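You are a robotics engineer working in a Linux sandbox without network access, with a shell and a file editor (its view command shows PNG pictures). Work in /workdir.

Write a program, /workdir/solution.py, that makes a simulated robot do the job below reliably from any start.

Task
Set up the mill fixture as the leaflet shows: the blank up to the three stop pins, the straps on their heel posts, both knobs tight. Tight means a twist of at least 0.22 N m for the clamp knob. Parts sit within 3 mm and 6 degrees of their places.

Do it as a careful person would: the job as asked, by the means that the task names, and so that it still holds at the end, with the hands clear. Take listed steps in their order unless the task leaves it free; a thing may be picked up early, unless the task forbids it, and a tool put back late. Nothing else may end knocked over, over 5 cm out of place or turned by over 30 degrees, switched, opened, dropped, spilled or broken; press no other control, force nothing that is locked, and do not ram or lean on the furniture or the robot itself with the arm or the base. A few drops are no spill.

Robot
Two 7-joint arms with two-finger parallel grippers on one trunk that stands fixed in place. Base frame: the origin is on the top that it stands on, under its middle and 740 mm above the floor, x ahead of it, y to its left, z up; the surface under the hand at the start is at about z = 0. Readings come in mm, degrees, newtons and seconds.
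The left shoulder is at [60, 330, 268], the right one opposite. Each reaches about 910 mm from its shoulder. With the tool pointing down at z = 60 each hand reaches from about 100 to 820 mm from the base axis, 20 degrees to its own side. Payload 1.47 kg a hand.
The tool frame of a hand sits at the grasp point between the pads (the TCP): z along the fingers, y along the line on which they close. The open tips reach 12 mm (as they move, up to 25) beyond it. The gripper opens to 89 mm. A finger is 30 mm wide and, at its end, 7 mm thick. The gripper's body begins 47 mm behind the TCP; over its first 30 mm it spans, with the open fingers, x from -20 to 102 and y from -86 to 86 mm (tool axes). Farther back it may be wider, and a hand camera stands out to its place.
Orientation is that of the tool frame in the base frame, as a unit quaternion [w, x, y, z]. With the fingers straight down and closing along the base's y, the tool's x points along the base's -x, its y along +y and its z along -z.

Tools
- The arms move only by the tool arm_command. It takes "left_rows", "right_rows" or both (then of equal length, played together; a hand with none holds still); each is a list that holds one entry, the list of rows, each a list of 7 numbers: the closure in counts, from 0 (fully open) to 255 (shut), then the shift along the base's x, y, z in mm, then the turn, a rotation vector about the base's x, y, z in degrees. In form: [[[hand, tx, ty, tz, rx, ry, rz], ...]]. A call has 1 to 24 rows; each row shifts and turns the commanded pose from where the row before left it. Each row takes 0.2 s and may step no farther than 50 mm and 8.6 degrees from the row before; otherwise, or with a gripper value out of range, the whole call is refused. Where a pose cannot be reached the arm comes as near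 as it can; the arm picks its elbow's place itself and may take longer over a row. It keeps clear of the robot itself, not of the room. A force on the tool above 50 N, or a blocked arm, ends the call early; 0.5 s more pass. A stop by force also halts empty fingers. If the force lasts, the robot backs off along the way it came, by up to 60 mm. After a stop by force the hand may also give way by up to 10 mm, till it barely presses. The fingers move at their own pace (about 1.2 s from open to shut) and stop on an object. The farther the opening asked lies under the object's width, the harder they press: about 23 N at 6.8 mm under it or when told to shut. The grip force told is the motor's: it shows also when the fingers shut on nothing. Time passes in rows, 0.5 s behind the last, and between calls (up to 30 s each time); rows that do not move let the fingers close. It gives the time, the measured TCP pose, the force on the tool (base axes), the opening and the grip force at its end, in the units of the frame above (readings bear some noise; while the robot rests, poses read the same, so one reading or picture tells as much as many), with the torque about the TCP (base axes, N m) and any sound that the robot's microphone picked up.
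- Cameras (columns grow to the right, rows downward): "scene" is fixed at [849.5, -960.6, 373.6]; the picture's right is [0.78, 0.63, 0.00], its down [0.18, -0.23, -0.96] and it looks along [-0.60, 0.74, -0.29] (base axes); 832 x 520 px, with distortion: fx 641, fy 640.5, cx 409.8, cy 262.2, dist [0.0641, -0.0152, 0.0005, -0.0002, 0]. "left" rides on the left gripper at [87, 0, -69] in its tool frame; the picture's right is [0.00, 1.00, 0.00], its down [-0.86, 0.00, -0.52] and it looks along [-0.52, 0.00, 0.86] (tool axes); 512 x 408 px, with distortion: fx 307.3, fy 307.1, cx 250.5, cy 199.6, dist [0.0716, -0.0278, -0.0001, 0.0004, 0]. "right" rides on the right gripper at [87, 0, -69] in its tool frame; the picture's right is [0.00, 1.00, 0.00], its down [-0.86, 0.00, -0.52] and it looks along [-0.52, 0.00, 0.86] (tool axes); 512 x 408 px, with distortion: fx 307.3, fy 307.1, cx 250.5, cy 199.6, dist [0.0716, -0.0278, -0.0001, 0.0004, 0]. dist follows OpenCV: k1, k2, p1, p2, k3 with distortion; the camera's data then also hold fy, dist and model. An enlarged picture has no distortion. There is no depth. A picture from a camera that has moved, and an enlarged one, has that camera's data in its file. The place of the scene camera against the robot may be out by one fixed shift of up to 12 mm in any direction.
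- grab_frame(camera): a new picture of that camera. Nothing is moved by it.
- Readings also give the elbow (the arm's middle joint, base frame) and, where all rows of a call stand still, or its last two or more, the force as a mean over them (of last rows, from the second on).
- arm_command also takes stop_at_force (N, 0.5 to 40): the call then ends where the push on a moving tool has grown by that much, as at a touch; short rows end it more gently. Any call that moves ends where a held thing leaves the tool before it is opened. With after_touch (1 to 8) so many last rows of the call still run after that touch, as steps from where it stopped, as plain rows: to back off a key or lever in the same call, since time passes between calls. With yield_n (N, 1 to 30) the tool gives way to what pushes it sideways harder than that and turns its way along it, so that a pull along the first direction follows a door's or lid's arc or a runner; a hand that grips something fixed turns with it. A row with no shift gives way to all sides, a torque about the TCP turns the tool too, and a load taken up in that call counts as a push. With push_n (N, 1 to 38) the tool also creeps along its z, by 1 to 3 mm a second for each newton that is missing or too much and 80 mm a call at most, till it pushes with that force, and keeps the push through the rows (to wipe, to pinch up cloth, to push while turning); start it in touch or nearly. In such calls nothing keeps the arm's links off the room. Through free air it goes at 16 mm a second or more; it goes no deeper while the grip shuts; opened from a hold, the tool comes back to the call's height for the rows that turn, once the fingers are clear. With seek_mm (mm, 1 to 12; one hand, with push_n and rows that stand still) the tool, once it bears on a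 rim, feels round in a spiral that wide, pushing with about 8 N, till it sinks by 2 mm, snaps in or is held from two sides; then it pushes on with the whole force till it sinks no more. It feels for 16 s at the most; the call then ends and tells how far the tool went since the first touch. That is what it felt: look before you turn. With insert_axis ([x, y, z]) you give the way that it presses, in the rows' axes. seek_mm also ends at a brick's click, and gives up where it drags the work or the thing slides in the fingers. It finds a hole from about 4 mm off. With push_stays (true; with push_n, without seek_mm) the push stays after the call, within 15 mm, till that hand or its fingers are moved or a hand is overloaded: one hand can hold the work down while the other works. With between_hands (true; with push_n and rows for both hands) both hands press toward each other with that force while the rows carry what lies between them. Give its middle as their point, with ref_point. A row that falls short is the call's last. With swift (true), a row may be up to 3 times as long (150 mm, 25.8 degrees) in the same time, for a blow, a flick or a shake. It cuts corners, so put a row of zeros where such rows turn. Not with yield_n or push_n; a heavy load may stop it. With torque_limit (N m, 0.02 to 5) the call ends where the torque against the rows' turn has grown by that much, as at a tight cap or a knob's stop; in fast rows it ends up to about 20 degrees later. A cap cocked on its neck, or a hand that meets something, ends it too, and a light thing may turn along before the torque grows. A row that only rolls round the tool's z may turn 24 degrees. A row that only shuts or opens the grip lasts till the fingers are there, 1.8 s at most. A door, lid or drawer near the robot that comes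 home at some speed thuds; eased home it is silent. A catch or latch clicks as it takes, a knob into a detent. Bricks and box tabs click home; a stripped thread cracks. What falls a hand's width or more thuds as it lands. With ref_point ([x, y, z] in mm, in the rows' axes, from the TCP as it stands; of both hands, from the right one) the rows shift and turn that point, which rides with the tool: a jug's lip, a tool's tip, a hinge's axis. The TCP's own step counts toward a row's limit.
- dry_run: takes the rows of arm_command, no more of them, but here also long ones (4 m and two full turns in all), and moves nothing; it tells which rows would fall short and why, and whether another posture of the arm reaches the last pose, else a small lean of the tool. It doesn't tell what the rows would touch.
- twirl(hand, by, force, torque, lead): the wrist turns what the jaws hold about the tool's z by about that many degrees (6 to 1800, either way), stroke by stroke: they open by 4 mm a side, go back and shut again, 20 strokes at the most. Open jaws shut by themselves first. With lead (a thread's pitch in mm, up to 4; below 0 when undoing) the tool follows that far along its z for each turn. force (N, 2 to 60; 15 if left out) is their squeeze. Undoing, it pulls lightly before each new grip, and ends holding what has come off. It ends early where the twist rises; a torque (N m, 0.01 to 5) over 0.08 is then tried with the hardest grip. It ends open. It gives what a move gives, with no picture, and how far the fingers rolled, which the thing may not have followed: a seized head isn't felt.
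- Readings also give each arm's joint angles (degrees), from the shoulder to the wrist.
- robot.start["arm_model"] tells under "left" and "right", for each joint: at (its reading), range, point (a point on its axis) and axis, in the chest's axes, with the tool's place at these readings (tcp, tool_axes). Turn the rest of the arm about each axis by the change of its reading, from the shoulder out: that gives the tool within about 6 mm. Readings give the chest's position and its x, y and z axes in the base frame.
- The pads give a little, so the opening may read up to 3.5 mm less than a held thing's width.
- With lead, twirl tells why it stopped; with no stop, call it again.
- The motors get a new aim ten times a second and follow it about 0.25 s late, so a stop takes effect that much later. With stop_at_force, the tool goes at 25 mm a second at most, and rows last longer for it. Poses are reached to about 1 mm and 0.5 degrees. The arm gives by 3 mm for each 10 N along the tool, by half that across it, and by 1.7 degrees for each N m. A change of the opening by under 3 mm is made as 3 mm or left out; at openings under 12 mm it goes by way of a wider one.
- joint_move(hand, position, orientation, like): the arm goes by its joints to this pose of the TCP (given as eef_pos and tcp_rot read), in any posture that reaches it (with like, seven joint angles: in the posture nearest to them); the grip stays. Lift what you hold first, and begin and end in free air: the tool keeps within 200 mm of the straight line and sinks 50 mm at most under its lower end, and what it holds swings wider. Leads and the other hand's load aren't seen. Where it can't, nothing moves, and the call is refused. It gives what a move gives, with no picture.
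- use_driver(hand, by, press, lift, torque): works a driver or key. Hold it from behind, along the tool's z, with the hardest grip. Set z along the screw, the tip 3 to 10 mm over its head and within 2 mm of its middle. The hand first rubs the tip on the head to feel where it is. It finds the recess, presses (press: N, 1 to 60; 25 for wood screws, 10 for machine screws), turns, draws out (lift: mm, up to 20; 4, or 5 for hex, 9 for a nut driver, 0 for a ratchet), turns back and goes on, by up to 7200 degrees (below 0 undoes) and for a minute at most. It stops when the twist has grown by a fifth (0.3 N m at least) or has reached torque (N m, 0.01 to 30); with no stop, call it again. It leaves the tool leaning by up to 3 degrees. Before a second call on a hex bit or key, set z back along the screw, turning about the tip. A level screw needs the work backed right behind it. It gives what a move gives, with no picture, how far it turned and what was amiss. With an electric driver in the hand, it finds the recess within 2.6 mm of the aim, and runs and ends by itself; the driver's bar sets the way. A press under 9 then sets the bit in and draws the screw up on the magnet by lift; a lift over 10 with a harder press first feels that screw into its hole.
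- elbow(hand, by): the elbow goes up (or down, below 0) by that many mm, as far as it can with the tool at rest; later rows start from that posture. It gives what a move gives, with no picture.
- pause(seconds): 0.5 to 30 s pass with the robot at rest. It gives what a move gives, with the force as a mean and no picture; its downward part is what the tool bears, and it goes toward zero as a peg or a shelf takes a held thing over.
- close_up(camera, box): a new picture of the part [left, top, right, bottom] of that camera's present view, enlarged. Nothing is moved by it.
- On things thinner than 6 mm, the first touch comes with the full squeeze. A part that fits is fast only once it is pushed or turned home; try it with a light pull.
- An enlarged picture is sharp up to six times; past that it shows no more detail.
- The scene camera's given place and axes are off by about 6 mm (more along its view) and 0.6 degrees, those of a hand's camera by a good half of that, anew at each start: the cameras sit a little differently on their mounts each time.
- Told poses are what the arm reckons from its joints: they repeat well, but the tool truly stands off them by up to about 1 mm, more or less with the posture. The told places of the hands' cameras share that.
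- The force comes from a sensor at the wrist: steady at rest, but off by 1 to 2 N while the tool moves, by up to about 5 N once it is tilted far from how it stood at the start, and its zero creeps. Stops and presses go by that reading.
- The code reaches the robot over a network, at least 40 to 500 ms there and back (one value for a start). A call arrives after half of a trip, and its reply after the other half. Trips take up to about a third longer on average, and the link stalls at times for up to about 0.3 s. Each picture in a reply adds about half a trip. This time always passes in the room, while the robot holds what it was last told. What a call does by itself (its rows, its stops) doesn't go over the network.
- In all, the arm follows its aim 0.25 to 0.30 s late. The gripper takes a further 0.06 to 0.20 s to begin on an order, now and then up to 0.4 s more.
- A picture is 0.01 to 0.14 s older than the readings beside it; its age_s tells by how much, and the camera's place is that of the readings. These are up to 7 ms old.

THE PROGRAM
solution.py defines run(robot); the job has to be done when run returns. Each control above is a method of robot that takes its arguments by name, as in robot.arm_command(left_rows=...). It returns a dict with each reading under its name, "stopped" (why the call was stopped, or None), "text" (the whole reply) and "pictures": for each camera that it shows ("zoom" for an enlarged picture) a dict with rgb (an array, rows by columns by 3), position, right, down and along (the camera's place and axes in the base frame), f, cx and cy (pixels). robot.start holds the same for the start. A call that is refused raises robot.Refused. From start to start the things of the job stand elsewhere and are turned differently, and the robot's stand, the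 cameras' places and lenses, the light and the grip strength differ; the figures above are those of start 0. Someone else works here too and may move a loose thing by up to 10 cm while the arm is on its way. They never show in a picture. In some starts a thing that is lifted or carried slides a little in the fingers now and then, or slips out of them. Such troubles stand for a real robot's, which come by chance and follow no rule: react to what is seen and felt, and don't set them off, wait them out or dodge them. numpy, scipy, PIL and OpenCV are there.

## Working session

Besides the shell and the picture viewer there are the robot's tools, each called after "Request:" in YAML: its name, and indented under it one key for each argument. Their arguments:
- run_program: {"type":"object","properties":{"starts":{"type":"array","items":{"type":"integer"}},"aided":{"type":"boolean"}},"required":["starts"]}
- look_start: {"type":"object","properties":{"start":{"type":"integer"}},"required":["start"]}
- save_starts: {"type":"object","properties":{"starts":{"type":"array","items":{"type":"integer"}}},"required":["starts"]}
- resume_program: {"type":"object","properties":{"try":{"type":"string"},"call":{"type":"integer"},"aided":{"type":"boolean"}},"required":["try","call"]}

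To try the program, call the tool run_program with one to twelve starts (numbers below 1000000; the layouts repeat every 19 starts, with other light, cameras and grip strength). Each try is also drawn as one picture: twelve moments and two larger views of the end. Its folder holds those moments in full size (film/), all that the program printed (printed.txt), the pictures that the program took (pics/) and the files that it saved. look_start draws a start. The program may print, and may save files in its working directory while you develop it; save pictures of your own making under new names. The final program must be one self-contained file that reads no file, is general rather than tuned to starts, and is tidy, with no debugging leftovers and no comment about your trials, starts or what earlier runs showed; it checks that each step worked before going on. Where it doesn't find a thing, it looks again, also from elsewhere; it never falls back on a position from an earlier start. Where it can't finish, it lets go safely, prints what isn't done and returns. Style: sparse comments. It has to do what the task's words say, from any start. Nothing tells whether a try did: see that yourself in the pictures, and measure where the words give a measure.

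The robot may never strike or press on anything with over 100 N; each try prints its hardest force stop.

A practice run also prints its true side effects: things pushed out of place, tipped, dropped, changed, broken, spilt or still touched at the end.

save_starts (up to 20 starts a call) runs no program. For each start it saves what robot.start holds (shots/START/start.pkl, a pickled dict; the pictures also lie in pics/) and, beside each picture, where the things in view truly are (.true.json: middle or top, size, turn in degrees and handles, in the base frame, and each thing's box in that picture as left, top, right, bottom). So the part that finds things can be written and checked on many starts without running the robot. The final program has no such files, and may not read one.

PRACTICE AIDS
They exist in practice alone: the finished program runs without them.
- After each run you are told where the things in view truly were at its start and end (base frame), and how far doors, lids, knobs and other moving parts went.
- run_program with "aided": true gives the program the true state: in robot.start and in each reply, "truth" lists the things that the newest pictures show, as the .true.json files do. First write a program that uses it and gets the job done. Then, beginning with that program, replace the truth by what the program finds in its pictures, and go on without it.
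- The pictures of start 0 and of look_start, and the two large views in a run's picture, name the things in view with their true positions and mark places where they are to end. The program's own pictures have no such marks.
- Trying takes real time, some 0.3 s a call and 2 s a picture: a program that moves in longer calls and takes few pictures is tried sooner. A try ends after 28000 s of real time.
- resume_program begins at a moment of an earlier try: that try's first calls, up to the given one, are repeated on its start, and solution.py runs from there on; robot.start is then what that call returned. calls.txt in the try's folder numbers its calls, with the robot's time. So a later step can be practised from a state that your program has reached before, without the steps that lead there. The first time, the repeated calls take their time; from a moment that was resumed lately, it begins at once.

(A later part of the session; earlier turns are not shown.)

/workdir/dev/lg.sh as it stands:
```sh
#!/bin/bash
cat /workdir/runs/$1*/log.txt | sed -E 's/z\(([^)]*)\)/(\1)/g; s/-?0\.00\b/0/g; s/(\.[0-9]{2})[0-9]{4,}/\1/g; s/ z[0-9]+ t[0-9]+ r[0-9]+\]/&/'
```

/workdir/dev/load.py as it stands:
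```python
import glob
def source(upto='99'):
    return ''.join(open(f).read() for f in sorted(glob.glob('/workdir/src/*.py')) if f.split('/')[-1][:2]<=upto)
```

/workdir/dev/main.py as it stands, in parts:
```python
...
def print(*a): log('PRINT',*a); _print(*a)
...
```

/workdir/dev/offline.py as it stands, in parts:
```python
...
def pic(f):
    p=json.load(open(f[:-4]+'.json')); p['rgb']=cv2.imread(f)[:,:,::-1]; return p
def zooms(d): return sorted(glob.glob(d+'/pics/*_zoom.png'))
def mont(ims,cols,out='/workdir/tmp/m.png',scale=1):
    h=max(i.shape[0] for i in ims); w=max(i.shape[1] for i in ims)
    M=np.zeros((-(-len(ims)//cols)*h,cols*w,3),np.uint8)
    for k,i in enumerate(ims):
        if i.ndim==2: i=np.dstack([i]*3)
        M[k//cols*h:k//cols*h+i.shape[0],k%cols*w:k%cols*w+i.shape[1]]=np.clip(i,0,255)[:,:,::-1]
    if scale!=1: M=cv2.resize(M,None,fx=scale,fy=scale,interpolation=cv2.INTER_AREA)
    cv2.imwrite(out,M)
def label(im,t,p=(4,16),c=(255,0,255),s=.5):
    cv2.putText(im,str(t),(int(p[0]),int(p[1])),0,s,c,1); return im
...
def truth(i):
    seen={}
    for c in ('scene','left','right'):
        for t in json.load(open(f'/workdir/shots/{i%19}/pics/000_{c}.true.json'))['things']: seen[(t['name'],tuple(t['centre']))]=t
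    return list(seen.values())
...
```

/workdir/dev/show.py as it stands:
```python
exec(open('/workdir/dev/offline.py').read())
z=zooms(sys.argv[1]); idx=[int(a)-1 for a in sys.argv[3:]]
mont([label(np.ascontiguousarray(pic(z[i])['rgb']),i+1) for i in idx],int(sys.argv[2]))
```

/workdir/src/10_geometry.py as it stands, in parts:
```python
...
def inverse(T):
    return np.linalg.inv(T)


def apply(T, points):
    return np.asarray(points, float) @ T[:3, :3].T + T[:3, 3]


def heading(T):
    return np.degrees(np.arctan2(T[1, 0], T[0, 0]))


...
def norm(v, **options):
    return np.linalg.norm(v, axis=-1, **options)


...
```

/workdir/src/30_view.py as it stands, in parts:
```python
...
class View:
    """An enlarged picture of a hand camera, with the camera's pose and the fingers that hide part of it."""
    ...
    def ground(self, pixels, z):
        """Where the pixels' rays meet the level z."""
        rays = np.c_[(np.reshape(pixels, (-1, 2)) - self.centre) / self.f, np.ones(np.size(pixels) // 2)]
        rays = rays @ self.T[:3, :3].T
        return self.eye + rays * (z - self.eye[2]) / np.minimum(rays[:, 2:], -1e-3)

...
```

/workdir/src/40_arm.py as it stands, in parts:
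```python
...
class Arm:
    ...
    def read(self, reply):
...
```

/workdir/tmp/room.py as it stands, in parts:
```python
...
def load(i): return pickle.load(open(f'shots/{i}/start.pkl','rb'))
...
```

```bash
cd /workdir; dev/lg.sh 018_start7 | grep -v -E "regard|identify|sank|text" | tail -n +28 | cut -c1-200 | grep -v -E "fill|touch" | head -75
```

```text
[57 z12 t88 r83] take st12<464.3 361.3 41.0 y75.1 (0 0 -1.00)> -> None
[67 z15 t104 r100] press <450.5 216.7 6.8 y-164.8 (0 0 1.00)> 20 -> 0.62
[69 z16 t106 r102] offset stop pin 2 <-0.7 -0.4 -0.2 y-0.0 (0.01 0.01 1.00)> 0.83
[74 z17 t115 r108]    locate 0.66
[74 z17 t115 r108] refit pin<549.2 249.7 7.0 y-41.5 (0.75 -0.66 0)> moved 0.9 True
[76 z18 t119 r112]    locate 0.68
[76 z18 t119 r112] refit pin<549.2 249.9 7.0 y-41.6 (0.75 -0.66 0)> moved 0.2 True
[86 z19 t132 r121] take st3<568.0 233.4 27.5 y138.6 (0 0 -1.00)> -> None
[91 z20 t145 r137] press <246.6 -91.9 7.0 y48.6 (0.66 0.75 0)> 0 -> 0.53
[92 z20 t146 r138] set_down arr(1, 4, 4) -> None
[98 z21 t153 r144]    locate 0.67
[98 z21 t153 r144] refit pin<247.9 -91.4 7.0 y117.9 (0.66 0.75 0)> moved 0.7 True
[100 z22 t158 r148]    locate 0.69
[100 z22 t158 r148] refit pin<247.7 -91.6 7.0 y118.0 (0.66 0.75 0)> moved 0.3 True
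[110 z23 t170 r159] take st16<272.5 -63.4 27.8 y-131.3 (-0.57 -0.65 -0.50)> -> None
[111 z23 t170 r159] REFUSED joint_move it found no way there; nothing moved [424. 205. 148.] [  4.  -6.   0. 141.  36.  56.  56.] from [[34, 12, 3, 133, 68, 67, -142], [0, -50, 0, 120, 0, 110, 0]]
[123 z26 t189 r180] press <419.5 185.9 6.9 y-105.1 (0 0 1.00)> 20 -> 5.10
[124 z26 t196 r190] feel -> None
[125 z26 t197 r191] press <419.5 185.9 6.9 y-105.1 (0 0 1.00)> 20 12 -> -0.30
[127 z27 t198 r193] offset stop pin 3 <0.7 0.4 0.0 y-0.0 (-0.01 -0.01 1.00)> 0.80
[133 z28 t207 r201]    locate 0.92
[133 z28 t207 r201] refit blank<718.3 577.4 0.0 y142.7 (0 0 1.00)> moved 1.1 True
[135 z29 t212 r205]    locate 0.84
[135 z29 t212 r205] refit blank<718.4 576.9 0.0 y142.7 (0 0 1.00)> moved 0.5 True
[145 z30 t226 r217] take st8<718.9 578.3 26.4 y-37.1 (0 0 -1.00)> -> None
[158 z33 t243 r238] press <404.5 227.3 19.7 y-135.1 (0 0 1.00)> 20 -> 0.04
[168 z34 t262 r257] pushed <-4.7 19.2 44.3 y180.0 (0 0 -1.00)> [ 1.8 -3.5 -1. ]
[170 z35 t263 r259] offset blank <0.9 0.4 0.0 y-0.3 (0 0 1.00)> 0.79
[175 z36 t270 r265]    locate 0.86
[175 z36 t270 r265] refit post<583.7 441.5 0.0 y-5.7 (0 0 1.00)> moved 0.5 True
[177 z37 t274 r268]    locate 0.84
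[177 z37 t274 r268] refit post<583.6 441.7 0.0 y-5.7 (0 0 1.00)> moved 0.3 True
[187 z38 t288 r277] take st0<584.0 441.1 42.0 y9.3 (0 0 -1.00)> -> None
[198 z41 t304 r295] press <480.2 285.0 6.5 y30.0 (0 0 1.00)> 20 -> 0
[200 z42 t306 r297] offset heel post 1 <-0.2 0.2 0.4 y-0.0 (-0.01 0 1.00)> 0.78
[206 z43 t315 r304]    locate 0.66
[206 z43 t315 r304] refit post<698.1 370.0 9.0 y135.5 (-0.71 0.70 0)> moved 0.1 True
[208 z44 t319 r308]    locate 0.58
[208 z44 t319 r308] refit post<698.1 369.9 9.0 y135.4 (-0.71 0.70 0)> moved 0.0 True
[218 z45 t332 r319] take st19<670.0 397.6 27.7 y-44.6 (0.62 -0.61 -0.50)> -> None
[232 z48 t351 r341] press <351.6 157.0 6.4 y90.1 (0 0 1.00)> 20 -> 8.42
[233 z48 t355 r347] feel -> None
[234 z48 t356 r348] press <351.6 157.0 6.4 y90.1 (0 0 1.00)> 20 12 -> -1.48
[236 z49 t357 r349] offset heel post 2 <-0.7 -1.4 0.1 y-0.0 (0.02 0.02 1.00)> 0.70
[242 z50 t364 r356]    locate 0.88
[242 z50 t364 r356] refit strap<293.8 33.3 0.0 y-110.8 (0 0 1.00)> moved 0.6 True
[244 z51 t369 r359]    locate 0.75
[244 z51 t369 r359] refit strap<293.4 33.1 -0.0 y-110.8 (0 0 1.00)> moved 0.4 True
[254 z52 t381 r372] take st1<294.4 33.4 26.9 y-110.7 (0 0 -1.00)> -> None
[265 z55 t398 r401] press <463.0 267.3 44.3 y45.0 (0 0 1.00)> 20 -> 0.38
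[267 z56 t400 r403] offset strap 1 <-0.5 -0.6 -0.9 y0.0 (0.01 0.01 1.00)> 0.85
[273 z56 t408 r409] REFUSED joint_move it found no way there; nothing moved [234. 275. 131.] [74. 36.  0. 82. -0. 62. -9.] from [[-59, -50, 0, 120, 0, 110, 0], [37, -7, 0, 101, 0, 86, -4]]
[277 z57 t413 r413]    locate 0.82
[277 z57 t413 r413] refit strap<232.2 274.7 0.0 y83.5 (0 0 1.00)> moved 1.5 True
[278 z57 t414 r414] take st0<233.6 275.5 26.9 y83.1 (0 0 -1.00)> TROUBLE something is in the way to the strap
[278 z57 t414 r414] PRINT strap 2: something is in the way to the strap
[281 z58 t416 r416]    locate 0.79
[281 z58 t416 r416] refit strap<232.5 274.8 0.0 y83.5 (0 0 1.00)> moved 0.2 True
[282 z58 t418 r416] take st0<232.2 274.7 26.9 y83.5 (0 0 -1.00)> TROUBLE something is in the way to the strap
[282 z58 t418 r416] PRINT strap 2: something is in the way to the strap
[285 z59 t420 r419]    locate 0.81
[285 z59 t420 r419] refit strap<232.6 274.9 0.0 y83.5 (0 0 1.00)> moved 0.2 True
[286 z59 t421 r420] take st0<232.5 274.8 26.9 y83.5 (0 0 -1.00)> TROUBLE something is in the way to the strap
[286 z59 t421 r420] PRINT strap 2: something is in the way to the strap
[289 z60 t423 r422]    locate 0.84
[289 z60 t423 r422] refit strap<232.6 274.9 0.0 y83.6 (0 0 1.00)> moved 0.0 True
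[290 z60 t424 r422] take st0<232.6 274.9 26.9 y83.5 (0 0 -1.00)> TROUBLE something is in the way to the strap
[290 z60 t424 r422] PRINT strap 2: something is in the way to the strap
[293 z61 t426 r425]    locate 0.83
[293 z61 t426 r425] refit strap<232.6 274.9 0.0 y83.6 (0 0 1.00)> moved 0.0 True
[294 z61 t427 r425] take st0<232.6 274.9 26.9 y83.6 (0 0 -1.00)> TROUBLE something is in the way to the strap
[294 z61 t427 r425] PRINT strap 2: something is in the way to the strap
[297 z62 t429 r427]    locate 0.81
[297 z62 t429 r427] refit strap<232.6 274.8 0.0 y83.6 (0 0 1.00)> moved 0.0 True
[298 z62 t430 r428] take st0<232.6 274.9 26.9 y83.6 (0 0 -1.00)> TROUBLE something is in the way to the strap
```

```bash
cd /workdir; dev/lg.sh 018_start7 | grep -E "^\[27[0-9]" | cut -c1-700 | tail -8; echo; dev/lg.sh 018_start5 | grep -E "stopped (joint|arm).*(blocked|limit)" | cut -c1-200; dev/lg.sh 018_start5 | grep -c REFUSED; python3 - <<'E'
exec(open('/workdir/dev/offline.py').read())
P=[]
for i in range(19):
    tr=truth(i); pl=[t for t in tr if 'leaflet' in t['name']]
    for t in tr:
        if any(w in t['name'] for w in ('pin','post','blank','strap','knob','puck')): P.append(t['centre'][:2])
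P=np.array(P); print(len(P),P.min(0),P.max(0),np.percentile(P[:,0],[1,3,10]), np.sort(norm(P))[[0,1,2,-3,-2,-1]])
print(P[P[:,0]<120])
E
```

```text
[273 z56 t408 r409] REFUSED joint_move it found no way there; nothing moved [234. 275. 131.] [74. 36.  0. 82. -0. 62. -9.] from [[-59, -50, 0, 120, 0, 110, 0], [37, -7, 0, 101, 0, 86, -4]]
[277 z57 t413 r413]    locate 0.82
[277 z57 t413 r413] refit strap<232.2 274.7 0.0 y83.5 (0 0 1.00)> moved 1.5 True
[278 z57 t414 r414]   text arm_command left_gripper_width: 33.6 | right_gripper_width: 33.6 | right hand out of reach, approached as far as the arm can: row 1 (row 1: the arm would meet the other arm; short by 30.0 mm and 0.0 degrees)
[278 z57 t414 r414] take st0<233.6 275.5 26.9 y83.1 (0 0 -1.00)> TROUBLE something is in the way to the strap
[278 z57 t414 r414] PRINT strap 2: something is in the way to the strap

[615 z108 t1199 r1092]   stopped joint_move stopped (left hand): the force on the tool passed its limit at 74 N (the readings are from after the stop)
[790 z154 t1517 r1357]   stopped joint_move stopped (right hand): the arm was blocked
[831 z164 t1592 r1418]   stopped joint_move stopped (left hand): the arm was blocked (arm near the robot's body)
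[1110 z219 t2043 r1774]   stopped joint_move stopped (left hand): the force on the tool passed its limit at 70 N (the readings are from after the stop)
[1166 z230 t2152 r1861]   stopped joint_move stopped (right hand): the arm was blocked (arm near the robot's body)
[1287 z261 t2365 r2040]   stopped joint_move stopped (left hand): the arm was blocked (arm near the robot's body)
[1357 z275 t2471 r2121]   stopped joint_move stopped (left hand): the arm was blocked
[1368 z275 t2484 r2131]   stopped joint_move stopped (left hand): the arm was blocked
[1581 z318 t2838 r2418]   stopped joint_move stopped (left hand): the arm was blocked (hand on something outside)
[1624 z325 t2917 r2482]   stopped joint_move stopped (left hand): the arm was blocked
[1887 z380 t3353 r2840]   stopped joint_move stopped (left hand): the force on the tool passed its limit at 82 N (the readings are from after the stop)
[2353 z487 t4177 r3543]   stopped joint_move stopped (left hand): the force on the tool passed its limit at 76 N (the readings are from after the stop)
[2560 z535 t4547 r3852]   stopped joint_move stopped (left hand): the force on the tool passed its limit at 120 N (the readings are from after the stop)
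111
217 [-125. -519.] [808. 601.] [ 43.4  73.4 131.6] [ 75.   96.9 100.9 916.2 921.1 937.3]
[[ 117.  -92.]
 [  71. -158.]
 [  25. -126.]
 [  76.   92.]
 [  88.  -87.]
 [  78.   64.]
 [  83.   92.]
 [  90.  -36.]
 [  54. -108.]
 [  66.  175.]
 [  85. -146.]
 [ 112.  -43.]
 [  51.  -55.]
 [ 117.   97.]
 [ 118. -107.]
 [-125.   21.]
 [ 103.  202.]
 [ 114.  464.]
 [  42.  122.]
 [ 113. -167.]]
```

```bash
cd /workdir; python3 dev/show.py runs/018_start5 3 83 84 85 86 30 31
```

```text
(no output)
```

View /workdir/tmp/m.png

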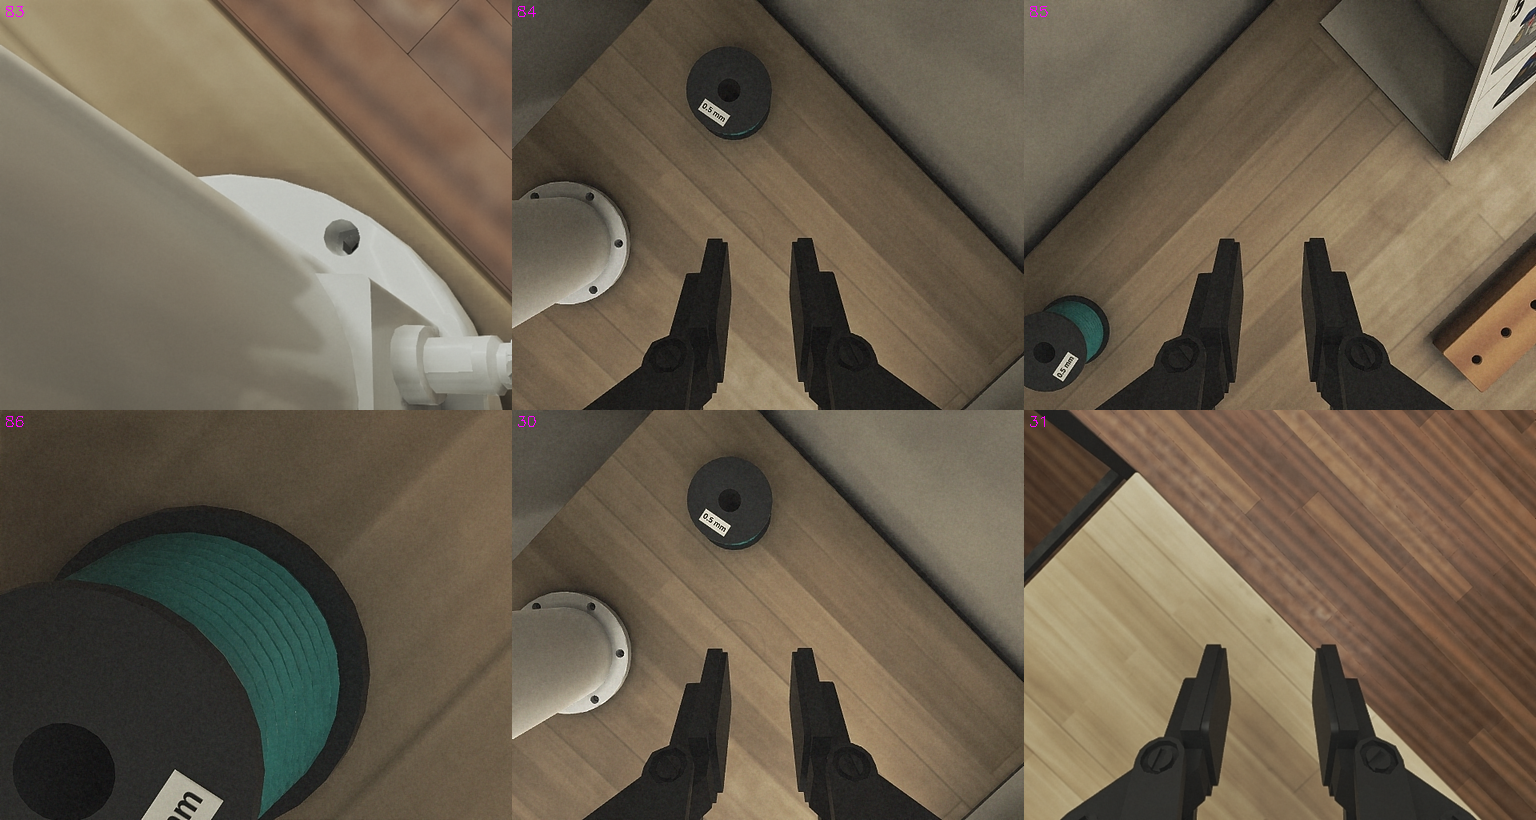

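```bash
cd /workdir; python3 - <<'E'
exec(open('/workdir/dev/offline.py').read())
ims=[]
for i in (1,4,5,7,9,14,11,16,18):
    p=pic(f'shots/{i}/pics/000_scene.png'); ims.append(label(np.ascontiguousarray(p['rgb']),i,s=1,p=(5,30)))
mont(ims,3,scale=0.62)
print(ls:=len(zooms('runs/018_start5')),zooms('runs/018_start5')[0],zooms('runs/018_start5')[-1])
import pickle
pl=pickle.load(open('tmp/plates.pkl','rb')); print(type(pl), len(pl))
for i in range(19):
    tr=truth(i); lf=[t for t in tr if 'leaflet' in t['name']]
    print(i,[(t['name'][:6],t['centre'][:2]) for t in tr if not any(w in t['name'] for w in ('pin','post','blank','strap','knob','puck'))], end=' | ')
E
```

```text
570 runs/018_start5/pics/009_zoom.png runs/018_start5/pics/998_zoom.png
<class 'dict'> 12
0 [('fixtur', [627.0, -99.0])] | 1 [('fixtur', [513.0, -23.0])] | 2 [('fixtur', [605.0, 36.0])] | 3 [('fixtur', [531.0, -2.0])] | 4 [('fixtur', [512.0, -36.0])] | 5 [('fixtur', [625.0, -4.0])] | 6 [('fixtur', [461.0, 54.0])] | 7 [('fixtur', [534.0, -23.0])] | 8 [('fixtur', [568.0, -30.0])] | 9 [('fixtur', [591.0, -47.0])] | 10 [('fixtur', [567.0, -57.0])] | 11 [('fixtur', [520.0, -80.0])] | 12 [('fixtur', [556.0, -82.0])] | 13 [('fixtur', [517.0, 148.0]), ('reel o', [598.0, 670.0])] | 14 [('fixtur', [536.0, -1.0])] | 15 [('fixtur', [534.0, 115.0])] | 16 [('fixtur', [654.0, 38.0])] | 17 [('fixtur', [546.0, -61.0])] | 18 [('fixtur', [522.0, -105.0])] | 
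```

View /workdir/tmp/m.png

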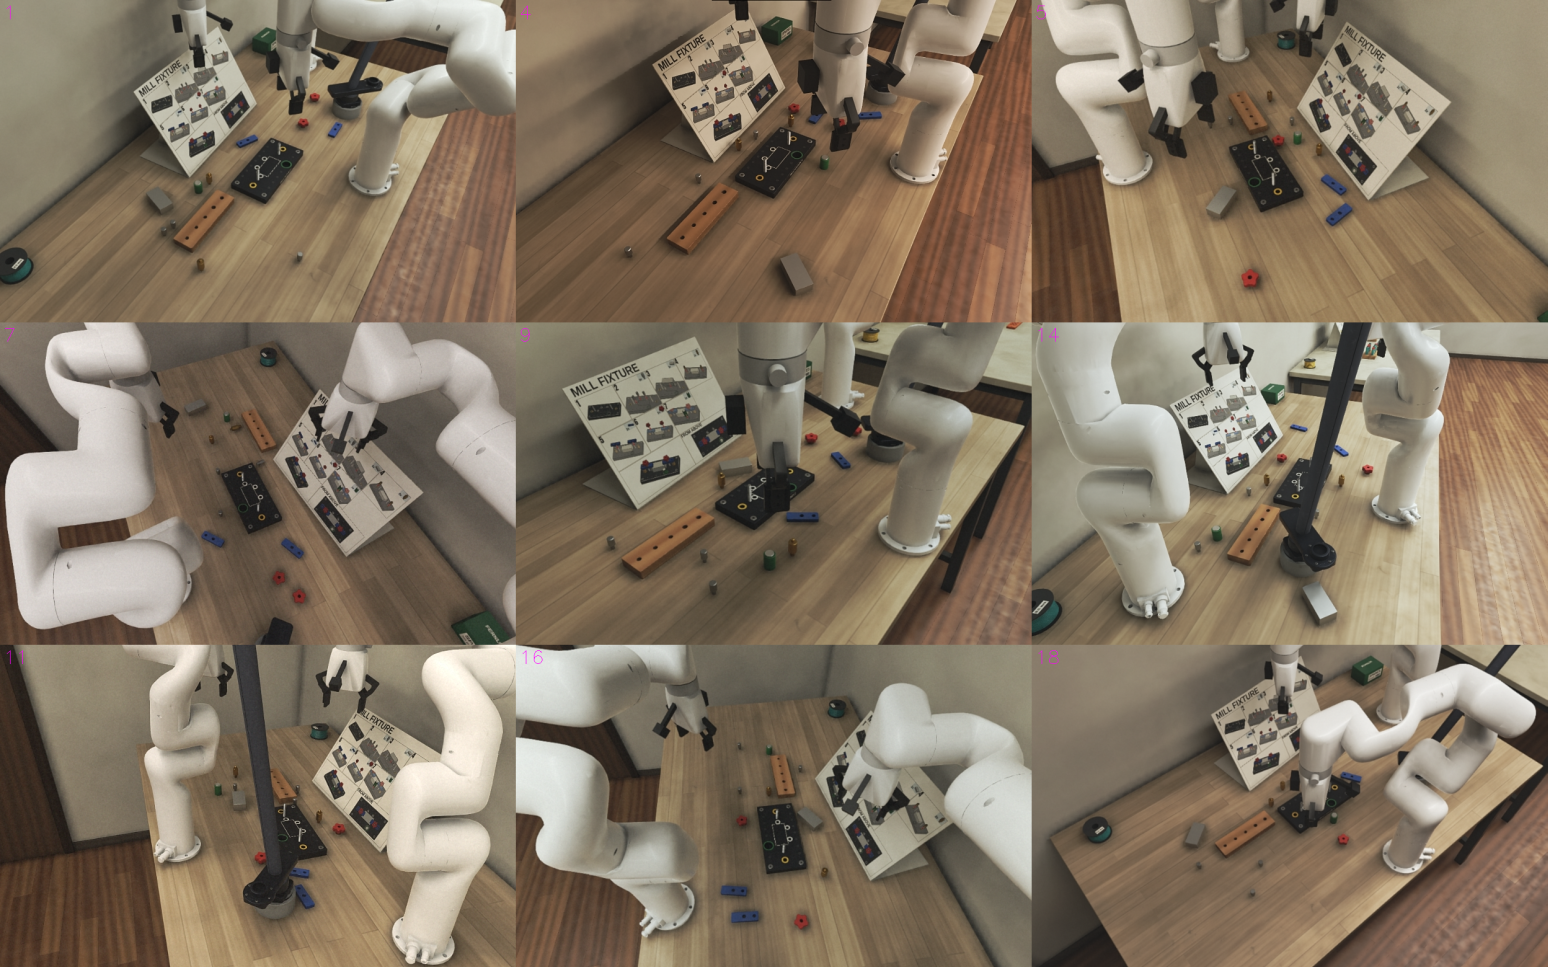

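```bash
cd /workdir; python3 - <<'E'
exec(open('/workdir/dev/offline.py').read())
z=zooms('runs/018_start5'); plate,leaf,le,_=pickle.load(open('runs/009_start5/bench.pkl','rb'))
def g(i,px,zz=0):
    v=View(pic(z[i-1]),le[0],OPEN); return apply(inverse(plate),v.ground(np.array(px,float),zz))[:,:2]
print(g(84,[(0,137),(138,0),(243,0),(511,272)]), g(85,[(0,230),(240,0)]), g(31,[(113,62),(0,172),(475,407)]))
print([ (k,np.round(v[:2,3]) if hasattr(v,'shape') and v.shape==(4,4) else v) for k,v in pickle.load(open('tmp/plates.pkl','rb')).items()])
P=[]
for d in sorted(glob.glob('runs/00[89]*/bench.pkl')):
    plate,leaf,le,parts=pickle.load(open(d,'rb'))
    Q=np.array([apply(inverse(plate),T[:3,3])[:2] for n,T in parts]); P.append(Q)
    print(d[5:16],np.round(plate[:2,3]),round(heading(plate),1),'robot',apply(inverse(plate),[[0,0,0],[60,330,0],[60,-330,0]])[:,:2].round().ravel(),'leaf',apply(inverse(plate),leaf[:3,3])[:2],Q.min(0),Q.max(0))
E
sed -i "s#return sorted(glob.glob(d+'/pics/\*_zoom.png'))#return sorted(glob.glob(d+'/pics/*_zoom.png'),key=lambda f:int(f.split('/')[-1].split('_')[0]))#" dev/offline.py; python3 dev/show.py runs/018_start5 3 83 84 85 86 30 31
```

```text
[[-759.5  172.3]
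 [-752.7  371.2]
 [-677.8  445.7]
 [-279.7  447.8]] [[-580.9  468.2]
 [-238.5  454.6]] [[ 745.3 -398.3]
 [ 750.9 -235.2]
 [ 213.4 -411. ]]
[(0, array([ 415., -286.])), (1, array([338., 220.])), (2, array([346., 224.])), (3, array([421., 226.])), (4, array([409., 215.])), (5, array([ 416., -218.])), (6, array([345., 218.])), (7, array([418., 222.])), (9, array([343., 152.])), (13, array([236.,  45.])), (14, array([ 278., -153.])), (15, array([239., 147.]))]
008_start0/ [ 416. -291.] -44.7 robot [-500.  -86. -690.  191. -225. -278.] leaf [ 21.  191.7] [-394.  -197.7] [229.6 126. ]
008_start7/ [416. 221.] -135.0 robot [ 450. -138.  175. -329.  641.  138.] leaf [ 98.5 164.6] [-466.9 -167.9] [353.4 144.7]
009_start1/ [345. 220.] -134.7 robot [ 399.  -91.  123. -280.  592.  184.] leaf [ 56.5 194.5] [-386.8 -227.3] [398.5 201.5]
009_start10 [273.  80.] -134.7 robot [ 249. -138.  -27. -328.  441.  137.] leaf [-108.6  212.3] [-453.1 -216.8] [292.7 131.1]
009_start2/ [346. 221.] -134.5 robot [ 400.  -91.  123. -280.  593.  183.] leaf [-45.1 216.3] [-399.9 -165.1] [430.2 162. ]
009_start3/ [415. 220.] -135.1 robot [ 450. -138.  174. -329.  640.  138.] leaf [ 86.  139.5] [-482.  -193.3] [331.1 168.2]
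009_start4/ [417. 221.] -135.8 robot [ 452. -133.  179. -327.  640.  146.] leaf [114.8 151.2] [-428.5 -215.1] [326.5 133.1]
009_start5/ [ 416. -222.] -45.4 robot [-449. -140. -642.  134. -172. -329.] leaf [ -9.5 212. ] [-292.1 -144.8] [274.8 168.6]
009_start6/ [345. 221.] -134.7 robot [ 400.  -90.  123. -280.  592.  185.] leaf [ 35.4 103.6] [-366.5 -253. ] [418.1 132.8]
009_start8/ [416. 221.] -135.0 robot [ 450. -138.  175. -329.  641.  138.] leaf [ 64. 189.] [-441.7 -195.1] [416.3 155.8]
009_start9/ [344. 150.] -134.7 robot [ 348. -139.   72. -329.  541.  135.] leaf [-21.6 220.6] [-342.3 -170.1] [388.  137.9]
```

View /workdir/tmp/m.png

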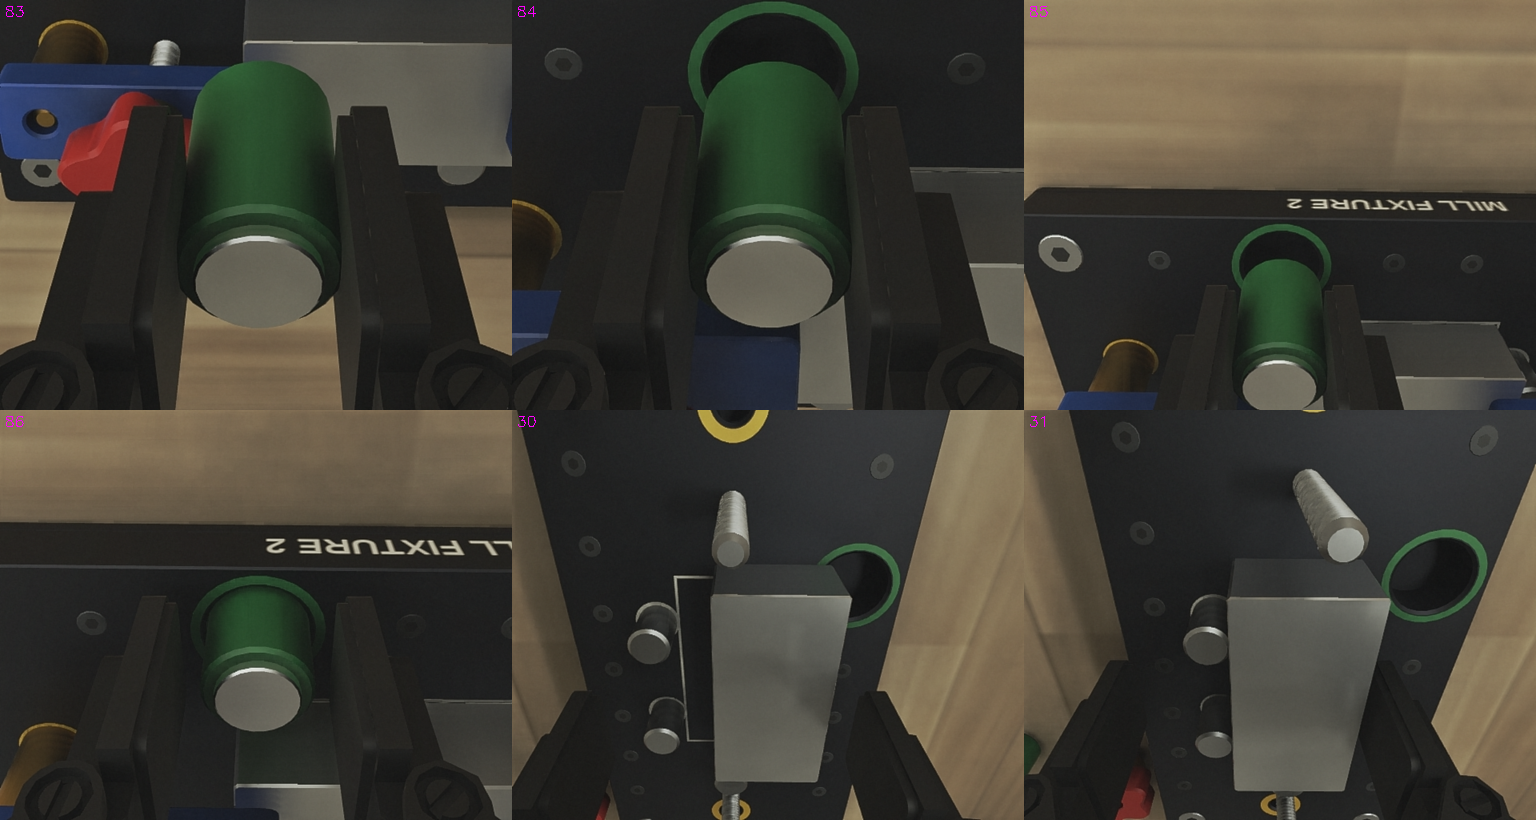

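```bash
cd /workdir; ls; wc -l src/*.py dev/*.py; cat src/10_geometry.py src/20_robot.py
```

```text
dev
pics
runs
shots
solution.py
src
start0
tmp
  142 src/10_geometry.py
  154 src/20_robot.py
  145 src/25_shapes.py
  133 src/30_view.py
   73 src/35_finding.py
  129 src/40_arm.py
  238 src/50_bench.py
  134 src/60_planning.py
  168 src/70_handling.py
  171 src/80_job.py
   45 dev/dims.py
   41 dev/ex.py
   44 dev/hooks.py
   22 dev/idtest.py
   47 dev/kin.py
    3 dev/load.py
   25 dev/main.py
   28 dev/offline.py
   20 dev/plantest.py
   21 dev/quick.py
    3 dev/show.py
 1786 total
"""Sets up the mill fixture: stop pins, blank, heel posts, straps, knobs, height puck."""
from collections import namedtuple
from itertools import product

import cv2
import numpy as np
from scipy import ndimage
from scipy.spatial.transform import Rotation

X, Y, Z = np.eye(3)


class Trouble(Exception):
    """A step did not work out."""


# ---------------------------------------------------------------- geometry (mm, degrees, 4x4 poses)

def turn(axis, degrees):
    return Rotation.from_rotvec(np.multiply.outer(np.radians(degrees), axis)).as_matrix()


def pose(position=(0, 0, 0), frame=None):
    T = np.eye(4)
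    T[:3, 3] = position
    if frame is not None:
        T[:3, :3] = frame
    return T


def spin(axis, degrees):
    return pose(frame=turn(axis, degrees))


def flat(x, y, yaw=0.0, z=0.0):
    return pose((x, y, z), turn(Z, yaw))


def raised(T, height):
    return pose((0, 0, height)) @ T


def inverse(T):
    return np.linalg.inv(T)


def apply(T, points):
    return np.asarray(points, float) @ T[:3, :3].T + T[:3, 3]


def heading(T):
    return np.degrees(np.arctan2(T[1, 0], T[0, 0]))


def rotvec(frame):
    return Rotation.from_matrix(frame).as_rotvec(degrees=True)


def twist(six):
    return pose(six[:3], Rotation.from_rotvec(six[3:6], degrees=True).as_matrix())


def norm(v, **options):
    return np.linalg.norm(v, axis=-1, **options)


def apart(a, b):
    return norm(a[:2, 3] - b[:2, 3])


def lattice(*axes):
    return np.stack(np.meshgrid(*axes, indexing="ij"), -1).reshape(-1, len(axes)).astype(float)


def around(point, half):
    return point + lattice((-half, half), (-half, half), [0])


def disc(reach, step):
    """Level shifts of up to that reach."""
    line = np.arange(-(reach // step), reach // step + 1) * step
    shifts = lattice(line, line, [0])
    return shifts[norm(shifts) <= reach + step / 2]


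class Solid:
    """A rectangle with round corners, drawn out along its z: a box or a cylinder."""

    def __init__(self, T, half, corner=0.0):
        self.T, self.half, self.corner = T, np.array(half, float), corner

    def at(self, T):
        return Solid(T @ self.T, self.half, self.corner)

    def distance(self, points):
        d = np.abs((points - self.T[:3, 3]) @ self.T[:3, :3]) - self.half
        a, b, up = d[..., 0] + self.corner, d[..., 1] + self.corner, d[..., 2]
        side = np.hypot(np.maximum(a, 0), np.maximum(b, 0)) + np.minimum(np.maximum(a, b), 0) - self.corner
        return np.hypot(np.maximum(side, 0), np.maximum(up, 0)) + np.minimum(np.maximum(side, up), 0)

    def hides(self, points, eye, grow=0.0):
        """Which of the points it hides from the eye."""
        start = (points - self.T[:3, 3]) @ self.T[:3, :3]
        way = (eye - points) @ self.T[:3, :3] + 1e-9
        half = np.copysign(self.half + grow, way)
        first, last = ((-half - start) / way).max(-1), ((half - start) / way).min(-1)
        radius = norm(self.half[:2] - self.corner) + self.corner + grow
        square = np.sum(way[..., :2] ** 2, -1)
        middle = -np.sum(start[..., :2] * way[..., :2], -1) / square
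        chord = np.sqrt(np.maximum(middle ** 2 + (radius ** 2 - np.sum(start[..., :2] ** 2, -1)) / square, 0))
        return np.maximum(np.maximum(first, middle - chord), 0) < np.minimum(np.minimum(last, middle + chord), 1)


def block(x0, x1, y0, y1, z0, z1):
    low, high = np.array([x0, y0, z0], float), np.array([x1, y1, z1], float)
    return Solid(pose((low + high) / 2), np.abs(high - low) / 2)


def rod(a, b, radius):
    a, b = np.array(a, float), np.array(b, float)
    frame = Rotation.align_vectors([b - a], [Z])[0].as_matrix()
    return Solid(pose((a + b) / 2, frame), (radius, radius, norm(b - a) / 2), radius)


def pillar(radius, z0, z1, x=0.0, y=0.0):
    return Solid(pose((x, y, (z0 + z1) / 2)), (radius, radius, (z1 - z0) / 2), radius)


def hidden(solids, points, eye, grow=0.0):
    covered = np.zeros(points.shape[:-1], bool)
    for solid in solids:
        covered |= solid.hides(points, eye, grow)
    return covered


def nearest(solids, points):
    gap = np.full(points.shape[:-1], 1e3)
    for solid in solids:
        gap = np.minimum(gap, solid.distance(points))
    return gap


# ---------------------------------------------------------------- the robot's body

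OPEN = 88.8
TABLE = block(-2000, 2000, -2000, 2000, -500, 0)
TRUNK = [rod((0, 0, 0), (0, 0, 45), 44), rod((0, 0, 45), (0, 0, 80), 40), block(-98, 58, -32, 32, 68, 108),
         rod((0, 0, 90), (-205, 0, 900), 22)]
LENS = pose((86.8, 0, -69.2), np.array([[0, 1, 0], [-0.8558, 0, -0.5173], [-0.5173, 0, 0.8558]]).T)


def tool_frame(yaw, tilt=0.0):
    """Fingers down; a positive tilt raises the camera's side."""
    return turn(Z, yaw) @ turn(Y, 180.0 + tilt)


def fingertip(width):
    """How far the tips reach beyond the TCP at this opening."""
    return np.sqrt(55.0 ** 2 - (width / 2 - 8.9) ** 2) - 30.0


def finger_solids(width):
    tip, w = fingertip(width), width / 2
    return [block(-15, 15, s * w, s * (w + thick), tip - far, tip - near) for s in (-1, 1)
            for thick, near, far in ((6.5, 0, 21), (12, 21, 42), (38, 42, 100))]


def hand_balls(width):
    """Rows of x, y, z and radius that cover the hand, in the tool's frame."""
    tip, w = fingertip(width), width / 2
    across = np.linspace(-15, 15, 5)
    groups = [(lattice(across, (-w - 7, -w, w, w + 7), (tip, tip - 9)), 0),
              (lattice((-11, 0, 11), (-w - 6, w + 6), (tip - 22, tip - 32)), 6.5),
              (lattice((-8, 8), (-w - 12, w + 12), (tip - 46,)), 12),
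              (lattice((0,), (-w - 24, w + 24), (tip - 64,)), 23),
              (lattice((0,), (-26, 0, 26), (-76,)), 31),
              (lattice((0,), (-14, 14), (-110, -145, -180)), 45),
              (lattice((-46,), (0,), (-100, -120)), 26),
              (lattice((96,), (0,), (-84,)), 26), (lattice((62,), (0,), (-108,)), 18)]
    return np.vstack([np.c_[points, np.full(len(points), radius)] for points, radius in groups])


class Chain:
    """Kinematics of one arm, for many postures at once."""

    def __init__(self, model, chest):
        self.at = np.array(model["at"], float)
        self.low, self.high = np.array(model["range"], float).T
        self.points = np.array(model["point"], float) + chest
        self.axes = np.array(model["axis"], float) / norm(model["axis"], keepdims=True)
        self.tcp = np.array(model["tcp"], float) + chest
        self.frame = Rotation.from_matrix(np.array(model["tool_axes"], float).T).as_matrix()
        self.shoulder = self.points[0]
        foot = self.shoulder * (1, 1, 0)
        self.column = [rod(foot, foot + 14 * Z, 66), rod(foot, foot + 200 * Z, 50),
                       rod(foot + 190 * Z, foot + 320 * Z, 66),
                       block(-95, 0, -25, 25, 0, 65).at(pose(foot))]

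    def forward(self, q):
        q = np.atleast_2d(q)
        T = np.tile(np.eye(4), (len(q), 1, 1))
        R, t = T[:, :3, :3].copy(), np.zeros((len(q), 3))
        points, axes = np.empty((2, len(q), 7, 3))
        for j in range(7):
            axes[:, j], points[:, j] = R @ self.axes[j], R @ self.points[j] + t
            R = R @ turn(self.axes[j], q[:, j] - self.at[j])
            t = points[:, j] - R @ self.points[j]
        T[:, :3, :3], T[:, :3, 3] = R @ self.frame, R @ self.tcp + t
        return T, points, axes

    def solve(self, goals, q, steps=25):
        """Joint angles near q for each goal, and which of them reach it well inside the joints' ranges."""
        q = np.array(q, float)
        weight = np.array([1, 1, 0.3, 1, 1, 1, 1])
        for _ in range(steps):
            T, points, axes = self.forward(q)
            miss = np.c_[(goals[:, :3, 3] - T[:, :3, 3]) / 300,
                         np.radians(rotvec(goals[:, :3, :3] @ T[:, :3, :3].transpose(0, 2, 1)))]
            Jt = np.concatenate([np.cross(axes, T[:, None, :3, 3] - points) / 300, axes], 2) * weight[:, None]
            step = (Jt @ np.linalg.solve(Jt.transpose(0, 2, 1) @ Jt + 5e-4 * np.eye(6), miss[..., None]))[..., 0]
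            q += np.degrees(step * weight * np.minimum(1, 0.5 / (np.abs(step).max(1, keepdims=True) + 1e-9)))
            q[:, 6] = (q[:, 6] + 180) % 360 - 180
            q[:, :6] = np.clip(q[:, :6], self.low[:6], self.high[:6])
        inside = ((q > self.low + 7) & (q < self.high - 7)).all(1) & (q[:, 3] > 38)
        return q, inside & (norm(miss) < 2e-3)

    def postures(self, goals):
        """All postures found for the goals: the goal's index and the joint angles."""
        wrist = goals[:, :3, 3] - 247 * goals[:, :3, 2] - self.shoulder
        bearing = np.degrees(np.arctan2(wrist[:, 1], wrist[:, 0])) * self.axes[0, 2]
        near = np.flatnonzero(norm(wrist[:, :2]) < 330)
        index = [np.flatnonzero(norm(wrist) < 730), near, near]
        seeds = [(0, 10, 0, 115, 0, 60, 0), (-25, -10, 0, 150, 120, -30, 0), (25, -10, 0, 150, -120, -30, 0)]
        q = np.vstack([np.add(seed, np.outer(bearing[i], np.eye(7)[0])) for seed, i in zip(seeds, index)])
        index = np.concatenate(index)
        if not len(index):
            return index, q
        q, reached = self.solve(goals[index], q)
        return index[reached], q[reached]

    def bones(self, q):
        """The links as lines with a radius: upper arm, elbow, forearm, wrist."""
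        T, points, axes = self.forward(q)
        elbow, wrist = points[:, 3], points[:, 5]
        bend = wrist + axes[:, 4] * np.sum((elbow - wrist) * axes[:, 4], 1, keepdims=True) * 0.75
        neck = T[:, :3, 3] - 245 * T[:, :3, 2]
        return T, [(points[:, 1], elbow, 62), (elbow - 35 * axes[:, 3], elbow + 35 * axes[:, 3], 62),
                   (elbow, bend, 58), (bend, wrist, 50),
                   (wrist - 25 * axes[:, 5], wrist + 25 * axes[:, 5], 46), (neck, neck + 40 * T[:, :3, 2], 46)]

    def solids(self, q):
        T, bones = self.bones(q)
        links = [Solid(s.T, s.half + (0, 0, 30), s.corner) for s in (rod(a[0], b[0], r) for a, b, r in bones)]
        return self.column + links + [block(-62, 116, -88, 88, -200, 25).at(T[0])]

    def clearance(self, q, balls, solids):
        """Least gap of each posture to the solids and to the arm itself."""
        T, bones = self.bones(q)
        hand = np.einsum("nij,kj->nki", T[:, :3, :3], balls[:, :3]) + T[:, None, :3, 3]
        gap = (nearest(solids + self.column, hand) - balls[:, 3]).min(1)
        for k, (a, b, radius) in enumerate(bones):
            line = a[:, None] + np.linspace(0, 1, 6 if k in (0, 3) else 2)[:, None] * (b - a)[:, None]
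            gap = np.minimum(gap, nearest(solids + self.column * (k > 3), line).min(1) - radius)
            if k in (0, 3):
                along = np.einsum("nki,ni->nk", hand - a[:, None], b - a) / norm(b - a, keepdims=True) ** 2
                own = norm(hand - a[:, None] - np.clip(along, 0, 1)[..., None] * (b - a)[:, None]) - balls[:, 3]
                gap = np.minimum(gap, own[:, balls[:, 2] > (-200 if k == 0 else -130)].min(1) - radius + 10)
        return gap

    def route(self, start, goal, balls, solids, margin=18.0):
        """Postures to pass on the way to the goal, or None."""
        ends = self.clearance(np.array([start, goal]), balls, solids)
        margin = min(margin, ends.min() - 1.5)

        def free(a, b, count):
            q = a[:, None] + np.linspace(0, 1, count)[:, None] * (b - a)[:, None]
            return self.clearance(q.reshape(-1, 7), balls, solids).reshape(len(a), -1).min(1) > margin

        if free(start[None], goal[None], 50)[0]:
            return [goal]
        random = np.random.default_rng(0)
        lift = np.array([0, -1, 0, -0.4, 0, 0.6, 0])
        for shares, spread in product(((0.5,), (0.1, 0.9)), (4, 12, 30, 50)):
            vias = start + np.multiply.outer(shares, goal - start) + lift * random.uniform(0, 2 * spread, (60, 1, 1))
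            vias = np.clip(vias + random.normal(0, spread, vias.shape), self.low + 8, self.high - 8)
            vias[..., 3] = np.maximum(vias[..., 3], 45)
            paths = np.concatenate([np.tile(start, (60, 1, 1)), vias, np.tile(goal, (60, 1, 1))], 1)
            paths = paths[np.argsort(norm(np.diff(paths, axis=1)[..., :6]).sum(1))]
            for leg in range(len(shares) + 1):
                paths = paths[free(paths[:, leg], paths[:, leg + 1], 10)] if len(paths) else paths
            for path in paths[:6]:
                if free(path[:-1], path[1:], 40).all():
                    return list(path[1:])
        return None
```

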